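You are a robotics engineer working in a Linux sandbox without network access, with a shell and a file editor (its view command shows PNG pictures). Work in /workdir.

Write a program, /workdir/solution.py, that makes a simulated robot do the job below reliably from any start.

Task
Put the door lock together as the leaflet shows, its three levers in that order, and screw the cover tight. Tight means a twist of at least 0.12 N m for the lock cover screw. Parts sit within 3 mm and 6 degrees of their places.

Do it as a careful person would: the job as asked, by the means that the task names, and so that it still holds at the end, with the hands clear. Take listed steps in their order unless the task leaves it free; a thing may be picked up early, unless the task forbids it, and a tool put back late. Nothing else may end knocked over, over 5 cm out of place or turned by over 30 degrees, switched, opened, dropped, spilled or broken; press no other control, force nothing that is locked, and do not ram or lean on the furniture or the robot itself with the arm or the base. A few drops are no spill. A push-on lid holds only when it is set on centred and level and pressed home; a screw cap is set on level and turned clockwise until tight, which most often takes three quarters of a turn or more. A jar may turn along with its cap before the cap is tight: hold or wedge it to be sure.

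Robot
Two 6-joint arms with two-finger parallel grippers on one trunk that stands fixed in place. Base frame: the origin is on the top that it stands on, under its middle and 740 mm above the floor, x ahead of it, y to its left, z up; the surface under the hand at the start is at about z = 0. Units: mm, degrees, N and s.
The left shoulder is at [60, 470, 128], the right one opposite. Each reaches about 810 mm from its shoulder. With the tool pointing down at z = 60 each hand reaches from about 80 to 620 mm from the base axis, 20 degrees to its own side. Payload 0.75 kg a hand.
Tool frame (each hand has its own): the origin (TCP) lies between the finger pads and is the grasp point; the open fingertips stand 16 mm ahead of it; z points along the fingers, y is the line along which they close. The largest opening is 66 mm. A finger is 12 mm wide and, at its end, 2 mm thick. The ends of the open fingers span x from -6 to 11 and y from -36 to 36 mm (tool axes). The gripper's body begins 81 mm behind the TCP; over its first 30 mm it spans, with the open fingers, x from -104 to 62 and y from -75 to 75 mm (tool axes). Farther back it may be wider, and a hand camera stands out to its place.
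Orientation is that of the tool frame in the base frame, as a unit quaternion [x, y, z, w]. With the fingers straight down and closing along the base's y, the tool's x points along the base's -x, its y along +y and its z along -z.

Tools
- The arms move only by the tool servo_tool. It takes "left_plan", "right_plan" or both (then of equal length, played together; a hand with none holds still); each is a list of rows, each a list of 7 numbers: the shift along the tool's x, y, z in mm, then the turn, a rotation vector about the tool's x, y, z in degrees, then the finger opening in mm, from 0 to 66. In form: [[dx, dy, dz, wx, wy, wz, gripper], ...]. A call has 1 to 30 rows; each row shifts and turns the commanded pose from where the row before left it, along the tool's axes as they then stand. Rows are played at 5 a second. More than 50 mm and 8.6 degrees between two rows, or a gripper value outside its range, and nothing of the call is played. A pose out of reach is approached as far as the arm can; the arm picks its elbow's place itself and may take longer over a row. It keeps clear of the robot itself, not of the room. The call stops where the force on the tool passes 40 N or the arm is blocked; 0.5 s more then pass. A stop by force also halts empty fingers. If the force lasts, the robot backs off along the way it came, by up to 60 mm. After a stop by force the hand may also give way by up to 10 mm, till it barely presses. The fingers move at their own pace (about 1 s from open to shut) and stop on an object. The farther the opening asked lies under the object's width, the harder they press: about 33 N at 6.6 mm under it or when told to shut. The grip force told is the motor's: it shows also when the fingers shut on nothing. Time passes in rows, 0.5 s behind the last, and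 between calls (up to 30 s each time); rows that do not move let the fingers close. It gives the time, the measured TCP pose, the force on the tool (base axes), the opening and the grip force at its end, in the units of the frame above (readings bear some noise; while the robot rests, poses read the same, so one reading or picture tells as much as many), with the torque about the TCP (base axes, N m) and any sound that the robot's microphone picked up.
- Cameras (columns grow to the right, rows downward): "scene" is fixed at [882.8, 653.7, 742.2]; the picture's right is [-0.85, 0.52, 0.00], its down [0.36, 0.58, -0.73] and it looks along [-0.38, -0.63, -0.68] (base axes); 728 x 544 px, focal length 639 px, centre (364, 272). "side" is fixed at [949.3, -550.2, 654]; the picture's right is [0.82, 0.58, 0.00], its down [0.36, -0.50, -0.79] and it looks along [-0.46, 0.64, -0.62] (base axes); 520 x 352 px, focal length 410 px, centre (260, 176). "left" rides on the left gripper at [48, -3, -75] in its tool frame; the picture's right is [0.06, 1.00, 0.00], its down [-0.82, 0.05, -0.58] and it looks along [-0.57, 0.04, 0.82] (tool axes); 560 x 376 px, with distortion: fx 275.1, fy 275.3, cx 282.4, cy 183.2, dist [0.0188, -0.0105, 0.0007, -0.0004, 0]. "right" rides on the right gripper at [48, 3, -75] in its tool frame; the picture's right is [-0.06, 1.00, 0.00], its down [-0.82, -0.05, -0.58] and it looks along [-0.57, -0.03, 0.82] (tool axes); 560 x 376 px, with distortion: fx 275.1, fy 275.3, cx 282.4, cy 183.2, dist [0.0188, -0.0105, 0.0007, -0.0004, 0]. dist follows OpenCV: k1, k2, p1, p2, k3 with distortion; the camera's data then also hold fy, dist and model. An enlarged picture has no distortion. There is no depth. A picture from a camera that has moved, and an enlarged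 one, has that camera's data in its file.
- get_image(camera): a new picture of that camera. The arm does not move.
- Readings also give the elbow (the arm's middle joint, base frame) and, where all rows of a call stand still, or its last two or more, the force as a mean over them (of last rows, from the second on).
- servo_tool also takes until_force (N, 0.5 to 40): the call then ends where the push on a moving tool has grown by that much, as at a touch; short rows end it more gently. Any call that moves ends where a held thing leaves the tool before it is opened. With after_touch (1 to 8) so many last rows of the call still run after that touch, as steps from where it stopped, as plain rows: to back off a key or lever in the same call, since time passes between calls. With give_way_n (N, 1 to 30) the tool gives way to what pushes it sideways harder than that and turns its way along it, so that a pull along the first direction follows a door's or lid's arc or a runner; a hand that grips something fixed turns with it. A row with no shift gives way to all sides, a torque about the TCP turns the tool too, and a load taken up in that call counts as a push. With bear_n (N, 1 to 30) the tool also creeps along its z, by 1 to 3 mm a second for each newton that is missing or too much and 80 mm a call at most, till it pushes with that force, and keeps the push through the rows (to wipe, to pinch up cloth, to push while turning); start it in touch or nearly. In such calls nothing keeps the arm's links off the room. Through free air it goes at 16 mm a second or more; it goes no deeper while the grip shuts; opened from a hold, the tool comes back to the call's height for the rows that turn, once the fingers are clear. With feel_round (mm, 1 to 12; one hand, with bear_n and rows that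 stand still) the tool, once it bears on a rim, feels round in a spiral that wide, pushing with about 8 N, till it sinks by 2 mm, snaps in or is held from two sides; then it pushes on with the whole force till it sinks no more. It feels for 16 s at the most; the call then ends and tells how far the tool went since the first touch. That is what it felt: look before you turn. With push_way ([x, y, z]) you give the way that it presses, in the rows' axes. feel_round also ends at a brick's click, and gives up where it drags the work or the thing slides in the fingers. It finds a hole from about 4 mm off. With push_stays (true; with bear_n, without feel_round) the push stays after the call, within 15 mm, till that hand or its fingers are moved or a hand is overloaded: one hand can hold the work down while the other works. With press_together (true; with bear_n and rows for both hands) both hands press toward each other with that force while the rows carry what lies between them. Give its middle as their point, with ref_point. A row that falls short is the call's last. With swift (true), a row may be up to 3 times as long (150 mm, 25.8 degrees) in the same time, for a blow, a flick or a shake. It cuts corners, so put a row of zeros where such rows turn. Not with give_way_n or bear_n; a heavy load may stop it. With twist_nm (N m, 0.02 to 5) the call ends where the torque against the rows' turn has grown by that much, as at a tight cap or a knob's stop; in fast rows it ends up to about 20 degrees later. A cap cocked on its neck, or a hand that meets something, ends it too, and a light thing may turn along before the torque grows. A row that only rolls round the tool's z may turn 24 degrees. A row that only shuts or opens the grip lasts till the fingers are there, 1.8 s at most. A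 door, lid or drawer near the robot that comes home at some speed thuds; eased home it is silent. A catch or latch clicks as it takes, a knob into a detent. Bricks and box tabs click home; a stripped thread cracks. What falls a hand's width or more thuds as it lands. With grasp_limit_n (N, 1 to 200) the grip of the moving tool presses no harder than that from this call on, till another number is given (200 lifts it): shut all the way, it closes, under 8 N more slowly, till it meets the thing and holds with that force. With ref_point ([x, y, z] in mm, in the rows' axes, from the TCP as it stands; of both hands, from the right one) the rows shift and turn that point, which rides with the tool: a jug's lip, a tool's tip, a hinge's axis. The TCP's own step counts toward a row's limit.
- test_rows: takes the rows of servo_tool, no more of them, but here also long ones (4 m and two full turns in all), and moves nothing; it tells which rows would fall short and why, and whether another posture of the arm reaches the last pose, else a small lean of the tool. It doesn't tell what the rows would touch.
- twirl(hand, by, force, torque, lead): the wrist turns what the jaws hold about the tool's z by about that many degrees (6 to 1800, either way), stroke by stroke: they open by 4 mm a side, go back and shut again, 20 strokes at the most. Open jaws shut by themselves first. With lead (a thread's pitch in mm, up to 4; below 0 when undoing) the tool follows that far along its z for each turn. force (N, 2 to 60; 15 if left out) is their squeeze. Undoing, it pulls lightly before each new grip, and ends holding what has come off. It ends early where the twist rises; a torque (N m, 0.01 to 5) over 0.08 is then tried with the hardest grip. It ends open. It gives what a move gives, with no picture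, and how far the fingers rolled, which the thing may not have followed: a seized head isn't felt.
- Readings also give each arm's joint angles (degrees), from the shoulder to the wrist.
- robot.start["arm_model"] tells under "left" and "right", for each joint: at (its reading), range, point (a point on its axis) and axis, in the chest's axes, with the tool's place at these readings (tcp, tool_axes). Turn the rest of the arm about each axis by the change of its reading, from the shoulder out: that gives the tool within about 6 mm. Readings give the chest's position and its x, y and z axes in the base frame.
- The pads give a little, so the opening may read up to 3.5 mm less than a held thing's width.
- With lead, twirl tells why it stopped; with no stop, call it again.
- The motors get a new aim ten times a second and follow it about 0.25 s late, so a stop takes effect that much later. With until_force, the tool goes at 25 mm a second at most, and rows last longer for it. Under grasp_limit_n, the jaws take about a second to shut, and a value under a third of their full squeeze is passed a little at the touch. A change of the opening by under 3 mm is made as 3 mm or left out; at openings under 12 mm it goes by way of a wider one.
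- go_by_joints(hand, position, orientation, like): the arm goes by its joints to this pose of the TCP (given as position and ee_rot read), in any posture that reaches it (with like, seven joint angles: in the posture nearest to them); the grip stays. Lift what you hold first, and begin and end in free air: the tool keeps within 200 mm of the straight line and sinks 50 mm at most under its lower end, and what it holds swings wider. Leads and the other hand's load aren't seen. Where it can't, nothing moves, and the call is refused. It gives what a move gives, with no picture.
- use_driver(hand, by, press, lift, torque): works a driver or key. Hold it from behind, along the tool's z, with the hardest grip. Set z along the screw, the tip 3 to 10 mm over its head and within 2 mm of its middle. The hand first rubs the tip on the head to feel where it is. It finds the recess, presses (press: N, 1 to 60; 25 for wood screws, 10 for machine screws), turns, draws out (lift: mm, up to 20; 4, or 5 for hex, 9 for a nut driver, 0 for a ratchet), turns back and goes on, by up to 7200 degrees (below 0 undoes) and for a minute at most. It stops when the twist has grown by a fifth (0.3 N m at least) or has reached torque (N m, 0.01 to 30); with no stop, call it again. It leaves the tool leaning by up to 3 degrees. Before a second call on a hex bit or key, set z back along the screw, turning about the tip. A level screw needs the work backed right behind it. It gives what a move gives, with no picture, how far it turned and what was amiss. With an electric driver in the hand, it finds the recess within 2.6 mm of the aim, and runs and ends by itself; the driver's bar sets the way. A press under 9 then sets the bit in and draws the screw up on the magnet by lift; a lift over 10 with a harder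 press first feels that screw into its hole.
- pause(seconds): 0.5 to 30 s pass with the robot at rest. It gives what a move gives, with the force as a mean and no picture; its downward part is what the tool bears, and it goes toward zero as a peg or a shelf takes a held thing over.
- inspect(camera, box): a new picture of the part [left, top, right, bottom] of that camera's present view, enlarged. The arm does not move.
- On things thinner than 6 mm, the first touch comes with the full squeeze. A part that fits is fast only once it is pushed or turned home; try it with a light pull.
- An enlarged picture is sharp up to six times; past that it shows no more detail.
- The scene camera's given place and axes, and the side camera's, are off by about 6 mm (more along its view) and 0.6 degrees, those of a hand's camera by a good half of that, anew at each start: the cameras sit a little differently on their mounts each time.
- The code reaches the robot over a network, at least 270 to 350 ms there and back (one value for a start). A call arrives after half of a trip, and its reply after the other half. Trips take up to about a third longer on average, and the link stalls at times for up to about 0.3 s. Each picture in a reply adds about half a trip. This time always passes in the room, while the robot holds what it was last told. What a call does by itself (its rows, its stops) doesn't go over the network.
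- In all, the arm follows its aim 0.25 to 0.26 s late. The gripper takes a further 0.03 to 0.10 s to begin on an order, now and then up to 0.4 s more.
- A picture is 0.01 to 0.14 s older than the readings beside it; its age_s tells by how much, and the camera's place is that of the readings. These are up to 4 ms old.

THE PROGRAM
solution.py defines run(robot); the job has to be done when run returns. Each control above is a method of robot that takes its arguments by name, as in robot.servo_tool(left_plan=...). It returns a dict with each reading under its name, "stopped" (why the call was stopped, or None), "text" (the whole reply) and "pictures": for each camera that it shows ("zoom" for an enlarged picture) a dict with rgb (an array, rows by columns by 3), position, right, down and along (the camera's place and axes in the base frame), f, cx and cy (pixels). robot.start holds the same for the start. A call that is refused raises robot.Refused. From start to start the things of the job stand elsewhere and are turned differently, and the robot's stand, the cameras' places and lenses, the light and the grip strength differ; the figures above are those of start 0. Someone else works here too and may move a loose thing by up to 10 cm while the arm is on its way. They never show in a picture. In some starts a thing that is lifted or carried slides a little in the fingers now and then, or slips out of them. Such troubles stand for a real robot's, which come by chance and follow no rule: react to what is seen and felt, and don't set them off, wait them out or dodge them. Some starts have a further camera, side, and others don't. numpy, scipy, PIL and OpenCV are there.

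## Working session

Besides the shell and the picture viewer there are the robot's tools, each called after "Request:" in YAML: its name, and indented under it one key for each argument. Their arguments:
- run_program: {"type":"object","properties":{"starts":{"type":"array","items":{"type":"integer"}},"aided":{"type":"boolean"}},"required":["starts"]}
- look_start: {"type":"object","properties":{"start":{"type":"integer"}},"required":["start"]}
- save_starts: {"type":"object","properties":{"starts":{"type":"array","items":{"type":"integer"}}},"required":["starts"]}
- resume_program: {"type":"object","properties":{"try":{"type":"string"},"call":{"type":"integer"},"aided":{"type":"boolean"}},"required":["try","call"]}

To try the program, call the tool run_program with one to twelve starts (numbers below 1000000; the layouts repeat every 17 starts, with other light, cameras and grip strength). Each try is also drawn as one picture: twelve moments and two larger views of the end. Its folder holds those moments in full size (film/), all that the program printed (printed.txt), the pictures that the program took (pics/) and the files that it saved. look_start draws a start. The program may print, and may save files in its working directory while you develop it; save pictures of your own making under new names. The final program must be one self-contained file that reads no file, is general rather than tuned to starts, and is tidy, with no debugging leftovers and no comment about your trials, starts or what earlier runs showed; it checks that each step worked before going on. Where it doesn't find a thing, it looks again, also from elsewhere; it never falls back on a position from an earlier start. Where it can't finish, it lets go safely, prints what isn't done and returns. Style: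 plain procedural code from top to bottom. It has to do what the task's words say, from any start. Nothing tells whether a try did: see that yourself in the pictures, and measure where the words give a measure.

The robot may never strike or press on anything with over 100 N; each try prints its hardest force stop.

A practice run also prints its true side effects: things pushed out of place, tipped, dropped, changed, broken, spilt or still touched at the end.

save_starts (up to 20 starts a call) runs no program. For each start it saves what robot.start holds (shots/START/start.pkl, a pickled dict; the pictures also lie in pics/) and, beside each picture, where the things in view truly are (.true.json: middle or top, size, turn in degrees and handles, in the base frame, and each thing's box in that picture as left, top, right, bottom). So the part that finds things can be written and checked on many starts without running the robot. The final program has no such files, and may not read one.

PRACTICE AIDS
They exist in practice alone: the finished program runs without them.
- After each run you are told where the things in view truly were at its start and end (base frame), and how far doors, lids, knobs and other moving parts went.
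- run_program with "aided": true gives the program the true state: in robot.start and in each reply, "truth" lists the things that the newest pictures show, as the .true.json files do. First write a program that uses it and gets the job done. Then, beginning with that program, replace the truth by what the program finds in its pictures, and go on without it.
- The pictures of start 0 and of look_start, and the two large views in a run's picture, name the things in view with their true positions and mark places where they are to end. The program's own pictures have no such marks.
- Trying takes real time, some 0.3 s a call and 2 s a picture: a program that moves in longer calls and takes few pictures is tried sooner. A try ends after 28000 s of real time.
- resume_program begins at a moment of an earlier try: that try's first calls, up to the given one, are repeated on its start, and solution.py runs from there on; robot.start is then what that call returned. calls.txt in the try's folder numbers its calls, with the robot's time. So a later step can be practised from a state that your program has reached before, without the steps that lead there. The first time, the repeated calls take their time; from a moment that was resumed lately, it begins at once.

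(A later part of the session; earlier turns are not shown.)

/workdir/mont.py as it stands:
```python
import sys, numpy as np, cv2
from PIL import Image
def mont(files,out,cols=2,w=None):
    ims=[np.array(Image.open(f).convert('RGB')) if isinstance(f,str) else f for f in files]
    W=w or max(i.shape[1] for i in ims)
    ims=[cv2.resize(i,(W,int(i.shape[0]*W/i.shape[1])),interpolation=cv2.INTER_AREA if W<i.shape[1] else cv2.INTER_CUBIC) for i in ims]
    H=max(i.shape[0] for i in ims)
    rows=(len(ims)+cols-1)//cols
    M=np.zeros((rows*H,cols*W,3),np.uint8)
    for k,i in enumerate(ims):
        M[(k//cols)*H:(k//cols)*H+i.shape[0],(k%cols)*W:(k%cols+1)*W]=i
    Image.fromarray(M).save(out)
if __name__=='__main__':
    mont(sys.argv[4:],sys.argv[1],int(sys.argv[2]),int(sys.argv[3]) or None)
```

```bash
cd /workdir; cat solution.py dev/x.py dev/load.py dev/rec.py dev/sheet.py
```

```text
import sys; sys.path.insert(0,'/workdir/dev')
from x import *
def run(robot):
    robot=rec.Rec(robot); wake(robot)
    for h in HANDS: park(h); calibrate_fingers(h); log(h,gap(inv(TIP)@nudged(np.eye(4),np.array(MOUNTS[h])),state[h+' camera']))
    truth=[]
    for cam in robot.start['pictures']:
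        if cam not in HANDS: truth+=[t for t in robot.get_image(camera=cam)['truth'] if t not in truth]
    pickle.dump(truth,open('truth.pkl','wb'))
    for t in truth:
        if NAMES.get(t['name']) in FURNITURE: believe(NAMES[t['name']],truth_pose(t),(5,5,.2,.05,.05,2))
        if NAMES.get(t['name'])=='driver': believe('driver',shift(*t['centre'][:2],12)@rz(t['yaw']+95),(5,5,2,2,2,5))
    for cam in robot.start['pictures']:
        if cam in HANDS: continue
        robot.tag={'name':'whole'}; v=zoom(cam,[(x,y,0) for x in(250,660) for y in(-450,520)])
        for y in(-330,-170,20,230,390):
            for x in(350,540):
                robot.tag={'name':'tile'}; v=zoom(cam,[(x+a,y+b,10) for a in(-100,100) for b in(-90,90)],10)
        for n in FURNITURE[:3]:
            if n in state: robot.tag={'name':n}; v=zoom(cam,corners_of(n),20); log(n,observe(n,v,.35))
    for h,board in zip(HANDS,('tool board','parts board')):
        for n,dist,roll in((board,330,0),('case',260,0),('case',220,80),('case',220,-80),('case',180,160),(board,280,70)):
            travel(h,lookout(h,place(n)[:3,3]+(0,0,25),dist,roll)); robot.tag={'name':n}
            v=zoom(h,corners_of(n),25); log(h,n,observe(n,v,.35),state[h][:6],state[h][6:12]); snap(v,[n])
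        T0=tip(h); rng=np.random.default_rng(1); robot.tag={'name':'settle'}
        T0=lookout(h,place('case')[:3,3]+(0,0,25),170,0); travel(h,T0)
        for k in range(8):
            T=nudged(T0,rng.normal(0,1,6)*(3,3,3,1,1,1)*(1 if k%2 else 2)); errs=[]
            for i in range(4):
                q=joints[h].copy(); want=readings_for(h,T); glide(h,T,10); g=gap(tip(h),T); errs.append('%.1f/%.1f'%(norm(g[:3]),norm(g[3:]))); log('    want',want-q,'got',joints[h]-q,'slack',slack[h])
            log('settle',errs)
        park(h)
    for n in FURNITURE: log(n,flat_of(place(n)))
"""Development only: the source pieces plus logging helpers, for experiments run as solution.py."""
import sys; sys.path.insert(0,'/workdir/dev')
from load import *
import time,pickle,traceback
LOG=None
def log(*a):
    global LOG
    if LOG is None: LOG=open('log.txt','w')
    print('%6.1f'%(now['reading']['time_s'] if 'reading' in now else 0),*[np.round(x,2) if isinstance(x,(float,np.ndarray)) else x for x in a],file=LOG,flush=True)
NAMES={'rim lock case':'case','latch bolt':'latch','latch spring':'spring','spindle follower':'follower','dead bolt':'dead bolt','brass lock lever':'brass lever','blued lock lever':'blued lever','copper lock lever':'copper lever','lock cover':'cover','lock leaflet':'leaflet','short screwdriver':'driver','lock cover board':'tool board','lock parts board':'parts board','lock cover screw':'screw'}
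def flat_of(T): return np.r_[T[:3,3],heading(T[:3,0]),angle(T[:3,2],UP)]
shots=[0]
def snap(view,names,tag=''):
    im=draw(view,[(MODELS[n],place(n)) for n in names if n in state],1)
    shots[0]+=1; cv2.putText(im,'%d %s'%(shots[0],tag),(4,16),0,.5,(255,255,0),1); Image.fromarray(im).save('v%03d.jpg'%shots[0],quality=88)
_accept=accept
def accept(name,view,T,info):
    step=gap(place(name),T); s=_accept(name,view,T,info)
    log('  saw',name,view['camera'],'step',step,'surprise %.0f'%s,'support %.2f'%support(MODELS[name],place(name),view,neighbours(name))[0]); return s
import load as _l; _l.accept=accept
"""Development only: runs the source pieces in one namespace."""
import glob,sys
sys.path.insert(0,'/workdir/dev'); sys.path.insert(0,'/workdir')
for _f in sorted(glob.glob('/workdir/src/*.py')): exec(compile(open(_f).read(),_f,'exec'))
from PIL import Image
from mont import mont
import rec
np.set_printoptions(precision=2,suppress=True,linewidth=170)
def draw(view,items,k=1,others=(),im=None,crop=None):
    im=cv2.resize(view['rgb'],None,fx=k,fy=k,interpolation=cv2.INTER_CUBIC) if im is None else im
    allp=[]
    for n,(m,T) in enumerate(items):
        s=showing(m,T,view,others); px=(project(view,apply(T,m['points'][s]))+.5)*k-.5; allp.append(px)
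        for p in px: cv2.circle(im,(int(p[0]*16),int(p[1]*16)),10,[(255,0,0),(0,255,0),(0,255,255),(255,0,255)][n%4],-1,cv2.LINE_AA,4)
    if crop and len(np.vstack(allp)):
        p=np.vstack(allp); c=(p.min(0)+p.max(0))/2; s=max((p.max(0)-p.min(0))*[1,1.33])/2+crop
        im=cv2.getRectSubPix(im,(int(2*s),int(1.5*s)),tuple(map(float,c)))
    return im
def ortho(view,T,z,xr,yr,k,grid=10):
    xs=np.arange(xr[0],xr[1],1/k); ys=np.arange(yr[1],yr[0],-1/k); X,Y=np.meshgrid(xs,ys)
    px=project(view,apply(T,np.stack([X,Y,0*X+z],-1))).astype(np.float32)
    im=cv2.remap(view['rgb'],px[...,0],px[...,1],cv2.INTER_CUBIC)
    im=(255*(im/255.)**.7).astype(np.uint8)
    for x in np.arange(np.ceil(xr[0]/grid)*grid,xr[1],grid):
        cv2.putText(im,'%d'%x,(int((x-xr[0])*k)-8,12),0,.4,(255,0,0),1)
        for y in np.arange(np.ceil(yr[0]/grid)*grid,yr[1],grid):
            cv2.drawMarker(im,(int(round((x-xr[0])*k)),int(round((yr[1]-y)*k))),(255,0,0),0,5,1)
    for y in np.arange(np.ceil(yr[0]/grid)*grid,yr[1],grid): cv2.putText(im,'%d'%y,(0,int((yr[1]-y)*k)+4),0,.4,(255,0,0),1)
    return im
def truth_pose(t): return shift(t['centre'][0],t['centre'][1],0)@rz(t['yaw'])
"""Development only: records all calls of a try, and loads them again with their pictures."""
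import pickle,glob,os,time
import numpy as np
class Rec:
    def __init__(s,robot):
        s._r=robot; s.start=robot.start; s.Refused=robot.Refused; s._f=open('log.pkl','wb'); s._put('start',{},robot.start); s.tag=None
    def _put(s,name,k,r):
        r=dict(r); r['pictures']={c:{a:b for a,b in p.items() if a!='rgb'} for c,p in r.get('pictures',{}).items()}
        pickle.dump((name,k,r,getattr(s,'tag',None) if name!='start' else None),s._f); s._f.flush()
    def __getattr__(s,name):
        if name.startswith('_'): raise AttributeError(name)
        def call(**k):
            r=getattr(s._r,name)(**k); s._put(name,k,r); return r
        return call
def load(d):
    L=[]
    with open(d+'/log.pkl','rb') as f:
        while True:
            try: L.append(pickle.load(f))
            except (EOFError,pickle.UnpicklingError): break
    files=sorted(glob.glob(d+'/pics/*.png'),key=lambda f:int(os.path.basename(f).split('_')[0]))
    for n,k,r,t in L:
        for c,p in r['pictures'].items():
            f=[x for x in files if x.endswith('_'+c+'.png')]
            if f: p['file']=f[0]; files.remove(f[0])
    return L
def rgb(p):
    from PIL import Image
    if 'rgb' not in p: p['rgb']=np.array(Image.open(p['file']).convert('RGB'))
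    return p
import sys; sys.path.insert(0,'/workdir/dev'); sys.path.insert(0,'/workdir')
from rec import *; from mont import mont; import cv2
def pics(runs,word,cams=('left','right')):
    out=[]
    for d in runs:
        for n,k,r,t in load(d):
            if n=='inspect' and t and word in t['name'] and k['camera'] in cams:
                p=rgb(r['pictures']['zoom']); p['cam']=k['camera']; p['truth']=t; out.append(p)
    return out
if __name__=='__main__':
    P=pics(sys.argv[5:],sys.argv[1],sys.argv[2].split(','))
    ims=[]
    for p in P:
        im=p['rgb'].copy(); cv2.putText(im,p['file'].split('start')[1].replace('/pics',''),(5,18),0,0.6,(255,0,0),2); ims.append(im)
    mont(ims,'m1.png',int(sys.argv[3]),int(sys.argv[4]) or None)
```

Request:
run_program:
  starts: [0,1,3]
  aided: true

```text
start 0: the program crashed; ended at 195 s after 136 calls; force stops 0; side effects: none; picture: runs/007_start0/film.png
truly, at the start (base frame, mm): rim lock case middle [482.0, 22.0, 25.0], turned -151.0 degrees; latch bolt middle [326.0, -237.0, 14.0], turned 140.0 degrees; latch spring middle [382.0, -165.0, 14.0], turned 77.0 degrees; spindle follower middle [405.0, -319.0, 17.0], turned -101.0 degrees; dead bolt middle [430.0, -220.0, 25.0], turned 90.0 degrees; brass lock lever middle [530.0, -272.0, 19.0], turned 90.0 degrees; blued lock lever middle [485.0, -272.0, 19.0], turned 90.0 degrees; copper lock lever middle [575.0, -272.0, 19.0], turned 90.0 degrees; lock cover middle [500.0, 390.0, 19.0], turned -101.0 degrees; lock cover screw middle [483.0, 269.0, 13.0], turned 119.0 degrees; lock cover screw middle [458.0, 172.0, 4.0], turned 117.0 degrees; lock leaflet middle [179.0, 97.0, 133.0], turned 91.0 degrees; short screwdriver middle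 [380.0, 346.0, 57.0], turned -78.0 degrees; lock cover board middle [461.0, 299.0, 23.0], turned 97.0 degrees; lock parts board middle [470.0, -220.0, 9.0], turned 90.0 degrees
truly, at the end (base frame, mm): rim lock case middle [482.0, 22.0, 25.0], turned -151.0 degrees; latch bolt middle [326.0, -237.0, 14.0], turned 140.0 degrees; latch spring middle [382.0, -165.0, 14.0], turned 77.0 degrees; spindle follower middle [405.0, -319.0, 17.0], turned -101.0 degrees; dead bolt middle [430.0, -220.0, 25.0], turned 90.0 degrees; brass lock lever middle [530.0, -272.0, 19.0], turned 90.0 degrees; blued lock lever middle [485.0, -272.0, 19.0], turned 90.0 degrees; copper lock lever middle [575.0, -272.0, 19.0], turned 90.0 degrees; lock cover middle [500.0, 390.0, 19.0], turned -101.0 degrees; lock cover screw middle [483.0, 269.0, 13.0], turned 119.0 degrees; lock cover screw middle [458.0, 172.0, 4.0], turned 117.0 degrees; short screwdriver middle [380.0, 346.0, 57.0], turned -78.0 degrees; lock cover board middle [461.0, 299.0, 23.0], turned 97.0 degrees; laser level middle [230.0, 870.0, 95.0], turned -90.0 degrees; lock parts board middle [470.0, -220.0, 9.0], turned 90.0 degrees
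Traceback (most recent call last):
  File "solution.py", line 33, in run
    for n in FURNITURE: log(n,flat_of(place(n)))
                                      ~~~~~^^^
  File "/workdir/src/50_belief.py", line 65, in place
    return tip(name, s) if name in HANDS else place(carrier.get(name), s) @ s[name]
                                                                            ~^^^^^^
KeyError: 'leaflet'

start 1: the program crashed; ended at 198 s after 136 calls; force stops 0; side effects: none; picture: runs/007_start1/film.png
truly, at the start (base frame, mm): rim lock case middle [441.0, -27.0, 25.0], turned 94.0 degrees; latch bolt middle [370.0, -244.0, 16.0], turned -81.0 degrees; latch spring middle [434.0, -394.0, 5.0], turned -4.0 degrees; spindle follower middle [507.0, -259.0, 17.0], turned 126.0 degrees; dead bolt middle [495.0, -170.0, 17.0], turned 166.0 degrees; brass lock lever middle [533.0, -330.0, 19.0], turned 84.0 degrees; blued lock lever middle [488.0, -325.0, 19.0], turned 84.0 degrees; copper lock lever middle [577.0, -334.0, 19.0], turned 84.0 degrees; lock cover middle [552.0, 199.0, 23.0], turned -59.0 degrees; lock cover screw middle [451.0, 340.0, 12.0], turned 77.0 degrees; lock cover screw middle [436.0, 218.0, 13.0], turned -137.0 degrees; lock leaflet middle [200.0, 57.0, 133.0], turned 92.0 degrees; lock parts board middle [478.0, -271.0, 9.0], turned 84.0 degrees; short screwdriver middle [392.0, 279.0, 57.0], turned -71.0 degrees; lock cover board middle [478.0, 242.0, 23.0], turned 103.0 degrees
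truly, at the end (base frame, mm): rim lock case middle [441.0, -27.0, 25.0], turned 94.0 degrees; latch bolt middle [370.0, -244.0, 16.0], turned -81.0 degrees; latch spring middle [434.0, -394.0, 5.0], turned -4.0 degrees; spindle follower middle [507.0, -259.0, 17.0], turned 126.0 degrees; dead bolt middle [495.0, -170.0, 17.0], turned 166.0 degrees; brass lock lever middle [533.0, -330.0, 19.0], turned 84.0 degrees; blued lock lever middle [488.0, -325.0, 19.0], turned 84.0 degrees; copper lock lever middle [577.0, -334.0, 19.0], turned 84.0 degrees; lock cover middle [552.0, 199.0, 23.0], turned -59.0 degrees; lock cover screw middle [451.0, 340.0, 12.0], turned 77.0 degrees; lock cover screw middle [436.0, 218.0, 13.0], turned -137.0 degrees; laser level switch middle [230.0, 820.0, 147.0], turned to -10.0 degrees (shut -10.0, open 10.0); laser level middle [230.0, 820.0, 95.0], turned -90.0 degrees; short screwdriver middle [392.0, 279.0, 57.0], turned -71.0 degrees; lock parts board middle [478.0, -271.0, 9.0], turned 84.0 degrees; lock cover board middle [478.0, 242.0, 23.0], turned 103.0 degrees
truly, parts that move: laser level switch turns from -10 (shut) to 10 (open) degrees: -10 at the start, -10 to -10 on the way, -10 at the end
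Traceback (most recent call last):
  File "solution.py", line 33, in run
    for n in FURNITURE: log(n,flat_of(place(n)))
                                      ~~~~~^^^
  File "/workdir/src/50_belief.py", line 65, in place
    return tip(name, s) if name in HANDS else place(carrier.get(name), s) @ s[name]
                                                                            ~^^^^^^
KeyError: 'leaflet'

start 3: the program crashed; ended at 199 s after 136 calls; force stops 0; side effects: none; picture: runs/007_start3/film.png
truly, at the start (base frame, mm): rim lock case middle [505.0, 41.0, 25.0], turned -29.0 degrees; latch bolt middle [323.0, -205.0, 11.0], turned 80.0 degrees; latch spring middle [397.0, -239.0, 14.0], turned 19.0 degrees; spindle follower middle [497.0, -177.0, 17.0], turned 166.0 degrees; dead bolt middle [577.0, -199.0, 18.0], turned -88.0 degrees; brass lock lever middle [508.0, -317.0, 19.0], turned 83.0 degrees; blued lock lever middle [464.0, -312.0, 19.0], turned 83.0 degrees; copper lock lever middle [553.0, -322.0, 19.0], turned 83.0 degrees; lock cover middle [606.0, 347.0, 19.0], turned 110.0 degrees; lock cover screw middle [456.0, 307.0, 13.0], turned -36.0 degrees; lock cover screw middle [459.0, 358.0, 13.0], turned -179.0 degrees; lock leaflet middle [180.0, -93.0, 133.0], turned 92.0 degrees; short screwdriver middle [410.0, 339.0, 57.0], turned -88.0 degrees; lock cover board middle [482.0, 279.0, 23.0], turned 87.0 degrees; lock parts board middle [455.0, -259.0, 9.0], turned 83.0 degrees
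truly, at the end (base frame, mm): rim lock case middle [505.0, 41.0, 25.0], turned -29.0 degrees; latch bolt middle [323.0, -205.0, 11.0], turned 80.0 degrees; latch spring middle [397.0, -239.0, 14.0], turned 19.0 degrees; spindle follower middle [497.0, -177.0, 17.0], turned 166.0 degrees; dead bolt middle [577.0, -199.0, 18.0], turned -88.0 degrees; brass lock lever middle [508.0, -317.0, 19.0], turned 83.0 degrees; blued lock lever middle [464.0, -312.0, 19.0], turned 83.0 degrees; copper lock lever middle [553.0, -322.0, 19.0], turned 83.0 degrees; lock cover middle [606.0, 347.0, 19.0], turned 110.0 degrees; lock cover screw middle [456.0, 307.0, 13.0], turned -36.0 degrees; lock cover screw middle [459.0, 358.0, 13.0], turned -179.0 degrees; short screwdriver middle [410.0, 339.0, 57.0], turned -88.0 degrees; laser level middle [230.0, 870.0, 95.0], turned -90.0 degrees; lock cover board middle [482.0, 279.0, 23.0], turned 87.0 degrees; lock parts board middle [455.0, -259.0, 9.0], turned 83.0 degrees
Traceback (most recent call last):
  File "solution.py", line 33, in run
    for n in FURNITURE: log(n,flat_of(place(n)))
                                      ~~~~~^^^
  File "/workdir/src/50_belief.py", line 65, in place
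    return tip(name, s) if name in HANDS else place(carrier.get(name), s) @ s[name]
                                                                            ~^^^^^^
KeyError: 'leaflet'
```

```bash
cd /workdir; cat runs/007_start0/log.txt | cut -c1-200 | head -130
```

```text
   9.9 left [ 4.35 -0.13 -0.07 -0.2  -0.1  -0.07]
  19.5 right [-0.95  3.23 -1.03  0.02 -0.01 -0.22]
  19.5   saw case scene step [ 2.76 -0.84 -9.2   0.32 -0.2   0.12] surprise 1 support 0.71
  19.5 case True
  19.5   saw parts board scene step [-1.38 -1.63 -1.3  -0.07 -0.12 -0.29] surprise 3 support 0.54
  19.5 parts board True
  19.5   saw tool board scene step [ 0.71 -0.81 -1.06  0.1   0.09 -0.46] surprise 2 support 0.60
  19.5 tool board True
  19.5   saw case side step [-1.83 -3.07  0.87 -0.12 -0.05  0.48] surprise 1 support 0.78
  19.5 case True
  19.5   saw parts board side step [-1.59 -0.39 -1.99  0.    0.06  0.04] surprise 8 support 0.68
  19.5 parts board True
  19.5   saw tool board side step [-1.26  0.19 -1.32 -0.13  0.13  0.07] surprise 4 support 0.68
  19.5 tool board True
  37.4   saw tool board left step [  7.04 -12.84  -0.47  -1.48  -1.49   3.18] surprise 3 support 0.51
  37.4 left tool board True [ 0.19  0.12 -0.36  0.64  1.77  3.25] [ 0.   -0.04  0.08  0.   -0.    0.  ]
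  40.9   saw case left step [ 0.21  1.7   0.08 -0.3  -0.29  0.19] surprise 3 support 0.68
  40.9 left case True [ 0.07  0.41 -0.85  0.77  2.25  3.24] [ 0.   -0.11  0.29  0.    0.04  0.  ]
  44.9   saw case left step [ 0.89  0.45 -0.7  -0.24 -0.32 -0.02] surprise 2 support 0.65
  44.9 left case True [ 0.01  0.44 -0.88  0.74  2.41  3.19] [ 0.   -0.06  0.28  0.    0.02  0.  ]
  50.9   saw case left step [ 0.09  0.89 -0.43  0.16  0.04  0.05] surprise 0 support 0.65
  50.9 left case True [ 0.01  0.45 -0.88  0.72  2.38  3.21] [ 0.   -0.05  0.28  0.    0.03  0.  ]
  60.3   saw case left step [ 0.85  0.55  0.19  0.14 -0.38  0.18] surprise 2 support 0.67
  60.3 left case True [ 0.04  0.48 -0.95  0.58  2.47  3.3 ] [ 0.   -0.06  0.31  0.    0.03  0.  ]
  64.2   saw tool board left step [-0.31 -0.79  0.81 -0.15  0.11  0.11] surprise 1 support 0.48
  64.2 left tool board True [ 0.02  0.57 -0.94  0.61  2.46  3.29] [ 0.   -0.02  0.34  0.    0.03  0.  ]
  69.9     want [ 1.89 -1.11  2.25 -3.27 -1.73  0.95] got [ 1.79 -0.96  2.1  -3.27 -2.09  1.26] slack [ 0.2  -0.62  0.3  -0.2   0.16 -0.06]
  71.1     want [ 0.1  -0.15  0.15  0.    0.36 -0.31] got [ 0.19 -0.5   0.92 -0.24 -0.25  0.01] slack [ 0.11 -0.27 -0.3   0.04  0.16 -0.25]
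  72.5     want [-0.09  0.35 -0.77  0.24  0.6  -0.32] got [ 0.06  0.07 -0.15  0.27  0.68 -0.18] slack [-0.2   0.62 -0.3   0.18  0.08 -0.25]
  73.7     want [-0.15  0.28 -0.62 -0.02 -0.08 -0.14] got [-0.25  0.06 -0.54  0.28 -0.2  -0.32] slack [-0.1   0.62 -0.3  -0.12 -0.04 -0.07]
  73.7 settle ['2.1/0.5', '0.8/0.3', '3.2/0.4', '1.9/0.4']
  75.2     want [-1.67  1.04 -1.6   3.46  1.65 -1.49] got [-1.76  1.02 -1.7   3.42  1.95 -1.61] slack [-0.1   0.62 -0.19  0.2  -0.14 -0.13]
  76.4     want [ 0.1   0.02  0.11  0.04 -0.3   0.12] got [ 0.    0.27 -0.46  0.31  0.07 -0.02] slack [ 0.2   0.38  0.3  -0.07 -0.16  0.25]
  77.6     want [ 0.09 -0.25  0.57 -0.27 -0.36  0.14] got [ 0.03 -0.1   0.63 -0.5  -0.62  0.13] slack [ 0.2  -0.62  0.24  0.02  0.09  0.25]
  78.9     want [ 0.07 -0.14 -0.06  0.22  0.25  0.01] got [ 0.13 -0.   -0.03  0.02  0.2   0.09] slack [ 0.13 -0.62 -0.3   0.2   0.16  0.17]
  78.9 settle ['1.5/0.2', '1.0/0.2', '2.3/0.2', '1.6/0.2']
  80.2     want [-0.59  0.64 -0.78  0.61  0.73  0.55] got [-0.32  0.13  0.16  0.91  0.16  0.6 ] slack [-0.2   0.62 -0.3  -0.1   0.16  0.2 ]
  81.4     want [-0.27  0.51 -0.94 -0.3   0.57 -0.05] got [-0.37  0.59 -1.18 -0.11  0.63  0.07] slack [-0.11  0.54 -0.06 -0.2   0.1  -0.25]
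  82.6     want [ 0.09 -0.08  0.24 -0.19 -0.06 -0.12] got [ 0.01 -0.12  0.19 -0.14 -0.02 -0.12] slack [ 0.2  -0.59  0.3  -0.2  -0.16 -0.25]
  83.8     want [ 0.09  0.03  0.04 -0.05 -0.05 -0.  ] got [ 0.01  0.1  -0.07 -0.27 -0.03  0.06] slack [ 0.2   0.55  0.3   0.02 -0.16 -0.25]
  83.8 settle ['4.1/0.4', '0.9/0.3', '0.9/0.1', '1.7/0.2']
  85.0     want [ 0.83  0.   -0.52 -1.44  0.29 -0.9 ] got [ 0.91  0.06 -0.6  -1.67  0.53 -0.91] slack [ 0.12  0.49 -0.22  0.03 -0.08 -0.24]
  86.2     want [-0.08 -0.06  0.08  0.23 -0.24  0.02] got [-0.02  0.18 -0.39  0.24  0.05 -0.18] slack [-0.2  -0.62  0.3   0.19 -0.16 -0.04]
  87.4     want [-0.06 -0.24  0.47 -0.01 -0.28  0.19] got [ 0.01 -0.05  0.57  0.03 -0.64  0.07] slack [-0.2  -0.62  0.2   0.15  0.16  0.25]
  88.7     want [-0.07 -0.19 -0.1  -0.04  0.35  0.13] got [-0.1  -0.06  0.05 -0.23  0.54  0.  ] slack [-0.17 -0.62 -0.3  -0.01 -0.03  0.25]
  88.7 settle ['0.7/0.3', '0.9/0.3', '2.6/0.2', '2.9/0.5']
  90.2     want [-1.88 -1.57  2.83  0.84 -2.74 -1.27] got [-1.99 -1.69  2.77  0.9  -2.97 -1.16] slack [-0.09 -0.5   0.3   0.14  0.08 -0.25]
  91.5     want [ 0.11  0.12  0.06 -0.06  0.23 -0.11] got [ 0.02  0.07  0.72 -0.05 -0.18 -0.11] slack [ 0.2   0.62 -0.3  -0.2   0.16 -0.24]
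  92.7     want [ 0.09  0.05 -0.66 -0.01  0.41  0.01] got [-0.05 -0.14  0.14  0.06  0.4  -0.06] slack [ 0.2   0.62 -0.3  -0.2   0.16 -0.18]
  93.9     want [ 0.13  0.18 -0.81 -0.08  0.01  0.07] got [ 0.22  0.08 -1.44 -0.36  0.44  0.18] slack [ 0.11  0.62  0.3   0.09 -0.16  0.14]
  93.9 settle ['2.3/0.5', '3.5/0.2', '4.5/0.6', '4.7/0.4']
  95.5     want [ 1.55  5.48 -9.48  1.65  6.59  1.41] got [ 1.49  4.85 -8.85  1.81  6.    1.35] slack [ 0.2   0.62 -0.3   0.05  0.16  0.25]
  96.8     want [ 0.05  0.63 -0.63 -0.15  0.59  0.06] got [ 0.09  0.69 -0.82 -0.33  0.76  0.09] slack [ 0.16  0.56 -0.11 -0.03 -0.01  0.22]
  98.0     want [-0.04 -0.06  0.19  0.17 -0.17 -0.03] got [-0.03  0.03 -0.18  0.02 -0.21  0.23] slack [-0.2  -0.62  0.3   0.2  -0.12 -0.03]
  99.2     want [-0.01 -0.09  0.37  0.16  0.04 -0.25] got [ 0.03  0.07 -0.32  0.4   1.34 -0.2 ] slack [-0.2  -0.62  0.3  -0.05 -0.16 -0.25]
  99.2 settle ['3.3/0.6', '0.5/0.2', '2.0/0.4', '3.2/0.8']
 100.7     want [-1.43 -4.56  8.93  0.68 -8.56  0.44] got [-1.25 -4.14  8.89  0.72 -9.1   0.37] slack [-0.2  -0.62  0.3   0.16  0.16  0.25]
 101.9     want [-0.18 -0.42  0.04 -0.04  0.54  0.07] got [-0.26 -0.65  0.64 -0.12  0.07  0.02] slack [-0.12 -0.39 -0.3  -0.13  0.16  0.25]
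 103.1     want [ 0.08  0.24 -0.6   0.07  0.47  0.05] got [-0.02  0.15 -0.77  0.29  1.29  0.16] slack [ 0.2   0.62 -0.13 -0.02 -0.16  0.14]
 104.3     want [ 0.1   0.09  0.17 -0.22 -0.82 -0.11] got [ 0.05  0.07  0.2  -0.29 -1.32  0.08] slack [ 0.2   0.62  0.28 -0.13  0.16 -0.25]
 104.3 settle ['4.5/0.3', '1.5/0.1', '2.5/0.6', '2.0/0.5']
 105.7     want [ 1.42  0.74 -1.42 -2.03  2.75  0.45] got [ 1.36  0.67 -1.37 -1.77  2.71  0.31] slack [ 0.2   0.62 -0.3  -0.2   0.16  0.25]
 106.9     want [ 0.06  0.07 -0.04 -0.27  0.04  0.14] got [ 0.11  0.08 -0.1  -0.68 -0.02  0.24] slack [ 0.14  0.61 -0.25  0.2   0.16  0.15]
 108.2     want [-0.06 -0.01  0.05  0.42  0.05 -0.1 ] got [-0.03  0.1  -0.07  0.38  0.27  0.  ] slack [-0.2   0.5   0.3   0.2  -0.06 -0.25]
 109.4     want [-0.02 -0.11  0.12  0.04 -0.22 -0.1 ] got [-0.01 -0.04 -0.12  0.21  0.01 -0.05] slack [-0.2  -0.62  0.3   0.02 -0.16 -0.25]
 109.4 settle ['0.6/0.2', '1.0/0.4', '0.7/0.2', '1.0/0.2']
 118.5   saw parts board right step [-5.06 11.45 -0.26  2.37  1.38 -0.9 ] surprise 2 support 0.61
 118.5 right parts board True [ 0.95 -0.05 -0.   -2.48  0.22 -0.77] [ 0.    0.02  0.    0.   -0.    0.  ]
 121.6   saw case right step [-0.63  0.09  3.39  0.61  0.21  0.29] surprise 4 support 0.73
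 121.6 right case True [ 1.15 -0.23 -0.46 -2.84  0.44 -0.58] [ 0.   -0.44  0.05  0.    0.03  0.  ]
 125.4   saw case right step [-0.43  0.25  0.58 -0.02  0.06  0.08] surprise 0 support 0.73
 125.4 right case True [ 1.13 -0.26 -0.44 -2.84  0.38 -0.59] [ 0.   -0.47  0.04  0.    0.05  0.  ]
 131.5   saw case right step [-0.45  0.65  0.66  0.4   0.22  0.15] surprise 2 support 0.74
 131.5 right case True [ 1.17 -0.22 -0.47 -2.97  0.44 -0.51] [ 0.   -0.47  0.05  0.    0.03  0.  ]
 140.8   saw case right step [-0.2   0.41 -0.08  0.06 -0.    0.07] surprise 0 support 0.68
 140.8 right case True [ 1.17 -0.21 -0.47 -2.97  0.45 -0.49] [ 0.   -0.46  0.05  0.    0.03  0.  ]
 145.4   saw parts board right step [ 0.3  -1.36  1.19 -0.39  0.23  0.03] surprise 2 support 0.52
 145.4 right parts board True [ 1.15 -0.18 -0.34 -2.92  0.31 -0.55] [ 0.   -0.39 -0.    0.   -0.03  0.  ]
 150.2     want [-0.03  4.8  -9.17  0.28  8.   -1.2 ] got [-0.02  4.73 -9.09  0.46  7.86 -1.18] slack [-0.01  0.62 -0.3   0.02  0.16 -0.25]
 151.4     want [-0.01  0.08 -0.08 -0.18  0.13 -0.02] got [ 0.02 -0.08  0.17 -0.18 -0.16  0.15] slack [-0.04  0.62 -0.3  -0.19  0.16 -0.25]
 152.7     want [-0.03  0.15 -0.24  0.01  0.29 -0.17] got [ 0.01  0.1  -0.21 -0.05  0.16 -0.34] slack [-0.08  0.62 -0.3  -0.14  0.16 -0.09]
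 154.0     want [-0.04  0.05 -0.04  0.05  0.13  0.16] got [-0.01  0.02 -0.02  0.   -0.   -0.01] slack [-0.2   0.62 -0.3   0.2   0.16  0.25]
 154.0 settle ['0.9/0.2', '0.5/0.2', '0.6/0.3', '0.5/0.3']
 155.4     want [-0.1  -4.53  9.29  0.5  -7.96  0.42] got [-0.17 -4.15  9.29  0.84 -8.04  0.26] slack [-0.14 -0.62  0.3  -0.14 -0.08  0.25]
 156.6     want [ 0.07 -0.38 -0.   -0.34  0.08  0.15] got [-0.04 -0.06 -0.   -0.22  0.52  0.2 ] slack [ 0.2  -0.62  0.29 -0.2  -0.16  0.2 ]
 157.8     want [ 0.11 -0.32  0.   -0.12 -0.44 -0.05] got [ 0.12 -0.52  0.09 -0.3  -0.36  0.17] slack [ 0.18 -0.42  0.2  -0.01 -0.16 -0.25]
 159.0     want [-0.02  0.2  -0.09  0.19 -0.07 -0.22] got [ 0.01  0.03 -0.18  0.04 -0.12 -0.16] slack [ 0.15  0.62 -0.21  0.2  -0.12 -0.25]
 159.0 settle ['4.0/0.4', '4.4/0.8', '1.6/0.2', '2.5/0.3']
 160.2     want [-0.04 -1.22  3.52  0.28 -2.65  1.12] got [-0.02 -1.19  3.04  0.55 -2.59  0.99] slack [-0.2  -0.62  0.3  -0.07 -0.16  0.25]
 161.5     want [-0.02 -0.03  0.48 -0.27 -0.06  0.13] got [ 0.   -0.04  0.21 -0.28  0.08 -0.01] slack [-0.2  -0.62  0.3  -0.19 -0.16  0.25]
 162.8     want [-0.02  0.    0.27  0.01 -0.14  0.14] got [-0.03 -0.16  0.79  0.01 -0.36 -0.02] slack [-0.19 -0.46 -0.22 -0.19  0.06  0.25]
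 164.0     want [ 0.01  0.16 -0.52 -0.    0.22  0.16] got [ 0.   -0.   -0.01 -0.05  0.2   0.66] slack [-0.19  0.62 -0.3  -0.14  0.16 -0.25]
 164.0 settle ['3.5/0.5', '1.8/0.2', '1.9/0.2', '2.5/0.6']
 165.3     want [-0.39  2.06 -4.98  0.9   4.53 -2.71] got [-0.4   1.56 -4.32  1.01  4.18 -2.3 ] slack [-0.19  0.62 -0.3   0.09  0.16 -0.25]
 166.5     want [ 0.01  0.5  -0.66 -0.11  0.35 -0.41] got [-0.08  0.6  -1.02  0.07  0.62 -0.64] slack [-0.11  0.52  0.06 -0.2  -0.11 -0.02]
 167.8     want [ 0.09 -0.1   0.36 -0.18 -0.27  0.23] got [ 0.01 -0.01  0.03 -0.16 -0.36  0.1 ] slack [ 0.2  -0.62  0.3  -0.2  -0.06  0.25]
 169.0     want [ 0.07 -0.09  0.33 -0.02  0.09  0.13] got [ 0.18  0.11  0.28 -0.36  0.75  0.18] slack [ 0.1  -0.62  0.3   0.14 -0.16  0.2 ]
 169.0 settle ['1.9/0.5', '1.1/0.1', '2.2/0.3', '3.5/0.9']
 170.4     want [ 0.79 -4.45  7.82 -1.4  -4.3   1.71] got [ 0.74 -4.27  7.76 -1.4  -4.56  1.6 ] slack [ 0.2  -0.62  0.3  -0.2   0.1   0.25]
 171.6     want [ 0.05 -0.18  0.06  0.    0.26  0.11] got [ 0.01 -0.27  0.25  0.01 -0.23  0.  ] slack [ 0.2  -0.53  0.11 -0.2   0.16  0.25]
 172.8     want [ 0.04  0.09 -0.19 -0.    0.48  0.11] got [ 0.13  0.11 -0.26 -0.19  1.09  0.32] slack [ 0.11  0.6  -0.23 -0.01 -0.16  0.04]
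 174.1     want [-0.09 -0.02  0.07  0.19 -0.61 -0.21] got [ 0.   -0.01  0.05  0.13 -0.33 -0.05] slack [-0.2   0.6   0.3   0.2  -0.16 -0.25]
 174.1 settle ['1.6/0.2', '1.1/0.4', '1.9/0.6', '1.2/0.3']
 175.7     want [-2.21  3.43 -5.42  3.4  -0.26 -3.19] got [-2.19  3.12 -5.33  3.63 -0.44 -3.19] slack [-0.2   0.62 -0.3  -0.04  0.03 -0.25]
 176.9     want [-0.01  0.31 -0.08 -0.24  0.18 -0.  ] got [-0.    0.33 -0.09 -0.47 -0.08  0.14] slack [-0.2   0.6  -0.29  0.04  0.16 -0.25]
 178.2     want [-0.01 -0.02  0.01  0.24  0.26 -0.15] got [ 0.02  0.08 -0.17 -0.03  0.37 -0.01] slack [-0.2   0.5  -0.12  0.2   0.05 -0.25]
 179.4     want [-0.03 -0.1   0.17  0.27 -0.11 -0.14] got [ 0.03 -0.02 -0.11  0.42 -0.07  0.11] slack [-0.2  -0.62  0.3   0.06 -0.16 -0.25]
 179.4 settle ['3.3/0.5', '1.1/0.3', '0.6/0.2', '1.8/0.3']
 180.8     want [ 1.92 -3.33  5.8  -6.01 -2.95  5.1 ] got [ 1.91 -2.98  5.75 -5.42 -3.16  4.32] slack [ 0.2  -0.62  0.3  -0.2   0.05  0.25]
 182.0     want [ 0.01 -0.35  0.05 -0.59  0.21  0.78] got [ 0.   -0.19 -0.02 -0.66  0.96  0.87] slack [ 0.2  -0.62  0.3  -0.13 -0.16  0.15]
 183.3     want [ 0.01 -0.15  0.07  0.07 -0.75 -0.1 ] got [ 0.05 -0.22  0.06 -0.17 -0.86  0.24] slack [ 0.16 -0.55  0.3   0.2  -0.05 -0.25]
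 184.5     want [-0.04  0.07  0.01  0.25  0.11 -0.34] got [-0.06 -0.06  0.05  0.4   0.11 -0.22] slack [-0.18  0.62  0.26  0.05  0.16 -0.25]
 184.5 settle ['3.6/0.7', '3.3/0.8', '1.1/0.3', '1.1/0.3']
 185.7     want [-0.55  3.2  -5.76  2.59  4.27 -2.22] got [-0.68  2.71 -5.34  2.69  3.82 -2.19] slack [-0.07  0.62 -0.3   0.1   0.16 -0.25]
 186.9     want [ 0.13  0.49 -0.41 -0.1   0.45 -0.03] got [ 0.01  0.58 -0.58 -0.06  0.69 -0.12] slack [ 0.2   0.54 -0.14 -0.2  -0.09 -0.16]
 188.1     want [ 0.12 -0.08  0.16 -0.04 -0.25  0.09] got [-0.    0.02  0.39 -0.08 -0.64 -0.05] slack [ 0.2  -0.62  0.07 -0.16  0.16  0.25]
 189.4     want [ 0.12 -0.1  -0.23  0.04  0.39  0.14] got [ 0.21 -0.03 -0.22  0.19  0.52  0.06] slack [ 0.11 -0.62 -0.3   0.05  0.03  0.25]
 189.4 settle ['3.4/0.6', '1.2/0.2', '2.5/0.1', '1.8/0.3']
 195.0 case [ 480.2    21.04    0.45 -150.46    0.01]
 195.0 parts board [ 469.22 -220.94   -0.31   90.14    0.04]
 195.0 tool board [458.5  298.71  -0.15  96.96   0.02]
```

```bash
cd /workdir; python mont.py m1.png 4 480 runs/007_start0/v0*.jpg; grep -h -v want runs/007_start1/log.txt | cut -c1-170; grep -h -v want runs/007_start3/log.txt | cut -c1-170
```

```text
  10.5 left [-0.67 -1.97 -2.63 -0.1  -0.05  0.32]
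  19.6 right [ 1.09 -0.31  2.54 -0.14  0.03 -0.1 ]
  19.6   saw case scene step [-13.94   0.81  -1.87   0.24   0.71  -0.32] surprise 2 support 0.73
  19.6 case True
  19.6   saw parts board scene step [-0.27 -2.   -1.12 -0.08  0.05  0.01] surprise 1 support 0.59
  19.6 parts board True
  19.6   saw tool board scene step [-2.29 -0.62 -1.73 -0.05 -0.01  0.47] surprise 2 support 0.67
  19.6 tool board True
  19.6   saw case side step [  7.57 -15.33  -2.84  -0.37  -0.21   0.22] surprise 1 support 0.75
  19.6 case True
  19.6   saw parts board side step [-1.02 -1.6  -1.62 -0.02 -0.05  0.04] surprise 2 support 0.62
  19.6 parts board True
  19.6   saw tool board side step [-1.23 -0.85 -2.13  0.09  0.09  0.03] surprise 1 support 0.67
  19.6 tool board True
  38.9   saw tool board left step [ 1.24 -6.88 -0.73 -1.36  0.01  2.84] surprise 1 support 0.60
  38.9 left tool board True [-0.36 -0.01 -0.16  0.88  0.7   2.7 ] [ 0.    0.    0.03  0.   -0.    0.  ]
  42.2   saw case left step [-0.71  0.62  2.41 -0.27  0.08 -0.16] surprise 2 support 0.79
  42.2 left case True [-0.35 -0.2  -0.48  1.01  0.84  2.76] [ 0.   -0.38  0.03  0.    0.05  0.  ]
  46.1   saw case left step [ 0.24  0.51 -0.2   0.03 -0.08  0.06] surprise 0 support 0.76
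  46.1 left case True [-0.37 -0.15 -0.56  0.98  0.9   2.77] [ 0.   -0.38  0.05  0.    0.05  0.  ]
  52.3   saw case left step [-0.44  0.06 -0.03 -0.06  0.12 -0.08] surprise 0 support 0.73
  52.3 left case True [-0.37 -0.14 -0.57  1.03  0.88  2.74] [ 0.   -0.37  0.05  0.    0.03  0.  ]
  61.5   saw case left step [-0.77  0.59 -0.74  0.26  0.1   0.02] surprise 0 support 0.74
  61.5 left case True [-0.35 -0.13 -0.53  1.    0.81  2.79] [ 0.   -0.34  0.02  0.    0.02  0.  ]
  65.5   saw tool board left step [ 0.11  0.3  -0.59 -0.09 -0.14  0.06] surprise 1 support 0.47
  65.5 left tool board True [-0.37 -0.19 -0.54  1.01  0.85  2.79] [ 0.   -0.36 -0.01  0.    0.04  0.  ]
  74.9 settle ['6.2/0.5', '1.4/0.3', '1.1/0.1', '1.5/0.6']
  80.2 settle ['4.4/0.3', '0.9/0.3', '2.5/0.5', '2.1/0.3']
  85.2 settle ['2.5/0.2', '1.6/0.3', '1.6/0.3', '1.1/0.5']
  90.4 settle ['3.7/0.5', '1.3/0.5', '0.9/0.2', '1.1/0.3']
  95.6 settle ['3.1/0.3', '1.5/0.5', '0.9/0.2', '1.4/0.2']
 101.0 settle ['3.2/0.2', '1.4/0.4', '2.4/0.3', '1.3/0.1']
 106.1 settle ['3.7/0.5', '2.8/0.3', '2.7/0.5', '4.9/0.6']
 111.4 settle ['2.9/0.3', '2.8/0.4', '1.6/0.2', '1.2/0.2']
 120.7   saw parts board right step [  8.34 -34.32  -0.38  -2.71  -0.59   2.61] surprise 6 support 0.42
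 120.7 right parts board True [ 1.31  0.16 -0.43  2.48 -0.69  4.42] [ 0.   -0.06  0.09  0.    0.    0.  ]
 123.8   saw case right step [-5.17  8.86 -1.23 -1.47 -0.78 -0.77] surprise 30 support 0.56
 123.8 right case True [ 0.43  0.15 -0.35  3.5  -0.67  3.5 ] [0.   0.04 0.11 0.   0.04 0.  ]
 127.7   saw case right step [ 0.78  1.61 -2.41 -1.25 -0.81 -0.44] surprise 24 support 0.67
 127.7 right case True [-0.2  -0.16  0.2   4.36 -1.    2.83] [0.   0.17 0.   0.   0.09 0.  ]
 133.9   saw case right step [ 2.38  1.21 -0.61 -0.39 -0.71 -0.02] surprise 7 support 0.78
 133.9 right case True [-0.45 -0.21  0.22  4.7  -0.96  2.55] [ 0.    0.17 -0.01  0.    0.1   0.  ]
 143.1   saw case right step [ 1.3  -0.53 -0.2  -0.65 -0.48 -0.21] surprise 6 support 0.73
 143.1 right case True [-0.76 -0.05  0.06  5.08 -0.92  2.08] [0.   0.19 0.04 0.   0.13 0.  ]
 148.0   saw parts board right step [ 2.81  7.26 -0.13 -0.64 -0.24 -0.53] surprise 23 support 0.49
 148.0 right parts board True [-1.33 -0.35  0.39  5.35 -1.03  1.09] [ 0.    0.14 -0.    0.    0.24  0.  ]
 156.5 settle ['2.6/0.5', '1.2/0.3', '1.3/0.2', '2.9/0.6']
 161.5 settle ['1.4/0.4', '1.5/0.6', '1.2/0.4', '3.0/0.7']
 166.5 settle ['2.1/0.6', '1.6/0.4', '2.3/0.5', '2.5/0.2']
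 171.4 settle ['1.5/0.3', '0.8/0.2', '1.6/0.3', '2.4/0.4']
 176.7 settle ['4.0/0.2', '2.7/0.4', '0.9/0.3', '1.2/0.2']
 182.1 settle ['3.5/0.3', '1.2/0.3', '1.4/0.4', '1.2/0.4']
 187.3 settle ['2.7/0.3', '0.9/0.3', '2.2/0.4', '2.6/0.4']
 192.3 settle ['1.8/0.2', '1.3/0.3', '2.0/0.3', '3.1/0.3']
 197.8 case [441.12 -22.12   0.11  93.46   0.02]
 197.8 parts board [ 478.94 -269.73   -0.03   83.97    0.03]
 197.8 tool board [477.24 243.91  -0.11 103.45   0.02]
   9.7 left [-2.6   1.93  1.6   0.33 -0.3  -0.17]
  19.8 right [ 5.4  -0.59 -6.07  0.06 -0.15 -0.29]
  19.8   saw case scene step [ 7.13 -1.73  9.62 -0.14 -0.33  0.08] surprise 2 support 0.71
  19.8 case True
  19.8   saw parts board scene step [-1.58 -0.97 -1.73  0.13 -0.08  0.03] surprise 4 support 0.54
  19.8 parts board True
  19.8   saw tool board scene step [ 0.93  0.01 -2.09 -0.17 -0.33 -0.18] surprise 11 support 0.48
  19.8 tool board True
  19.8   saw case side step [-2.08  8.18  4.8   0.39 -0.06  0.25] surprise 1 support 0.78
  19.8 case True
  19.8   saw parts board side step [-0.92  1.93 -2.15 -0.02 -0.01 -0.08] surprise 3 support 0.71
  19.8 parts board True
  19.8   saw tool board side step [-0.45 -0.38 -0.88 -0.04 -0.06 -0.08] surprise 4 support 0.61
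  19.8 tool board True
  39.6   saw tool board left step [-1.41  4.81 -2.04  1.4   0.34 -1.91] surprise 1 support 0.58
  39.6 left tool board True [ 0.52 -0.26  0.18 -0.89 -0.58 -1.59] [ 0.    0.1  -0.04  0.    0.    0.  ]
  42.7   saw case left step [ 1.97  2.32  0.26  0.08 -0.11 -0.01] surprise 2 support 0.69
  42.7 left case True [ 0.2  -0.19 -0.06 -0.73 -0.46 -1.98] [0.   0.   0.05 0.   0.05 0.  ]
  46.7   saw case left step [ 0.45  0.56  1.05 -0.01 -0.16  0.09] surprise 1 support 0.70
  46.7 left case True [ 0.18 -0.14 -0.18 -0.75 -0.38 -1.98] [ 0.   -0.06  0.09  0.    0.04  0.  ]
  52.9   saw case left step [ 0.02  1.35 -0.7   0.45  0.07  0.08] surprise 1 support 0.71
  52.9 left case True [ 0.19 -0.17 -0.14 -0.85 -0.47 -1.92] [ 0.   -0.06  0.1   0.    0.09  0.  ]
  62.1   saw case left step [ 0.38  0.65 -0.61  0.43 -0.12  0.14] surprise 2 support 0.67
  62.1 left case True [ 0.24 -0.1  -0.17 -0.98 -0.49 -1.8 ] [ 0.   -0.02  0.09  0.    0.09  0.  ]
  66.0   saw tool board left step [-0.11 -1.43  0.66 -0.29 -0.01 -0.13] surprise 1 support 0.56
  66.0 left tool board True [ 0.21 -0.03 -0.16 -0.91 -0.45 -1.89] [0.   0.01 0.16 0.   0.13 0.  ]
  75.7 settle ['1.8/0.3', '2.8/0.7', '1.0/0.5', '0.8/0.5']
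  80.9 settle ['1.4/0.1', '0.8/0.5', '1.7/0.2', '3.9/0.5']
  85.8 settle ['0.4/0.1', '1.8/0.2', '2.2/0.2', '2.4/0.8']
  90.8 settle ['1.4/0.3', '1.9/0.4', '1.4/0.5', '2.4/0.4']
  96.1 settle ['2.3/0.2', '1.8/0.4', '1.9/0.1', '1.4/0.5']
 101.4 settle ['3.0/0.4', '1.6/0.2', '3.2/0.5', '1.4/0.3']
 106.7 settle ['0.8/0.3', '0.8/0.3', '2.1/0.4', '1.4/0.5']
 111.6 settle ['3.5/0.5', '0.7/0.5', '1.1/0.3', '1.1/0.3']
 120.4   saw parts board right step [-6.73  5.8  -1.53  0.47  0.99  2.07] surprise 1 support 0.59
 120.4 right parts board True [-0.09 -0.16  0.02 -1.05 -0.36  1.67] [ 0.    0.06 -0.    0.    0.    0.  ]
 123.7   saw case right step [ 1.66 -2.44  4.63  0.36  0.3   0.14] surprise 4 support 0.78
 123.7 right case True [ 0.37 -0.44 -0.26 -1.56 -0.41  2.1 ] [ 0.   -0.51  0.03  0.    0.14  0.  ]
 127.6   saw case right step [ 0.03  0.28 -0.41  0.1  -0.07  0.15] surprise 1 support 0.65
 127.6 right case True [ 0.36 -0.37 -0.31 -1.57 -0.33  2.15] [ 0.   -0.48  0.03  0.    0.11  0.  ]
 133.8   saw case right step [ 0.21  0.56 -0.37  0.24 -0.11  0.19] surprise 1 support 0.77
 133.8 right case True [ 0.38 -0.3  -0.36 -1.61 -0.2   2.23] [ 0.   -0.42  0.03  0.    0.06  0.  ]
 143.1   saw case right step [-0.37 -0.54 -0.65 -0.14  0.15 -0.05] surprise 0 support 0.71
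 143.1 right case True [ 0.37 -0.3  -0.35 -1.61 -0.24  2.2 ] [ 0.   -0.41  0.01  0.    0.05  0.  ]
 147.8   saw parts board right step [-0.05 -0.31  0.76 -0.41  0.32  0.16] surprise 2 support 0.61
 147.8 right parts board True [ 0.36 -0.27 -0.31 -1.59 -0.32  2.17] [ 0.   -0.39  0.04  0.   -0.03  0.  ]
 156.5 settle ['4.6/0.6', '5.2/0.2', '3.3/0.7', '1.2/0.4']
 161.6 settle ['4.5/0.8', '1.0/0.6', '3.1/0.2', '2.6/0.6']
 166.6 settle ['2.9/0.4', '0.7/0.2', '0.7/0.2', '1.2/0.4']
 171.5 settle ['1.6/0.2', '0.8/0.1', '0.5/0.1', '0.5/0.2']
 176.8 settle ['4.0/0.1', '0.8/0.3', '4.2/0.5', '5.2/0.6']
 182.3 settle ['5.3/0.5', '1.4/0.1', '0.5/0.3', '1.9/0.4']
 187.5 settle ['3.0/0.5', '1.6/0.4', '2.5/0.5', '2.2/0.3']
 192.6 settle ['1.7/0.3', '1.0/0.3', '1.3/0.3', '1.8/0.1']
 198.5 case [507.88  39.38   0.39 -28.59   0.02]
 198.5 parts board [ 457.94 -261.01   -0.08   83.39    0.05]
 198.5 tool board [483.86 278.32  -0.29  86.96   0.04]
```

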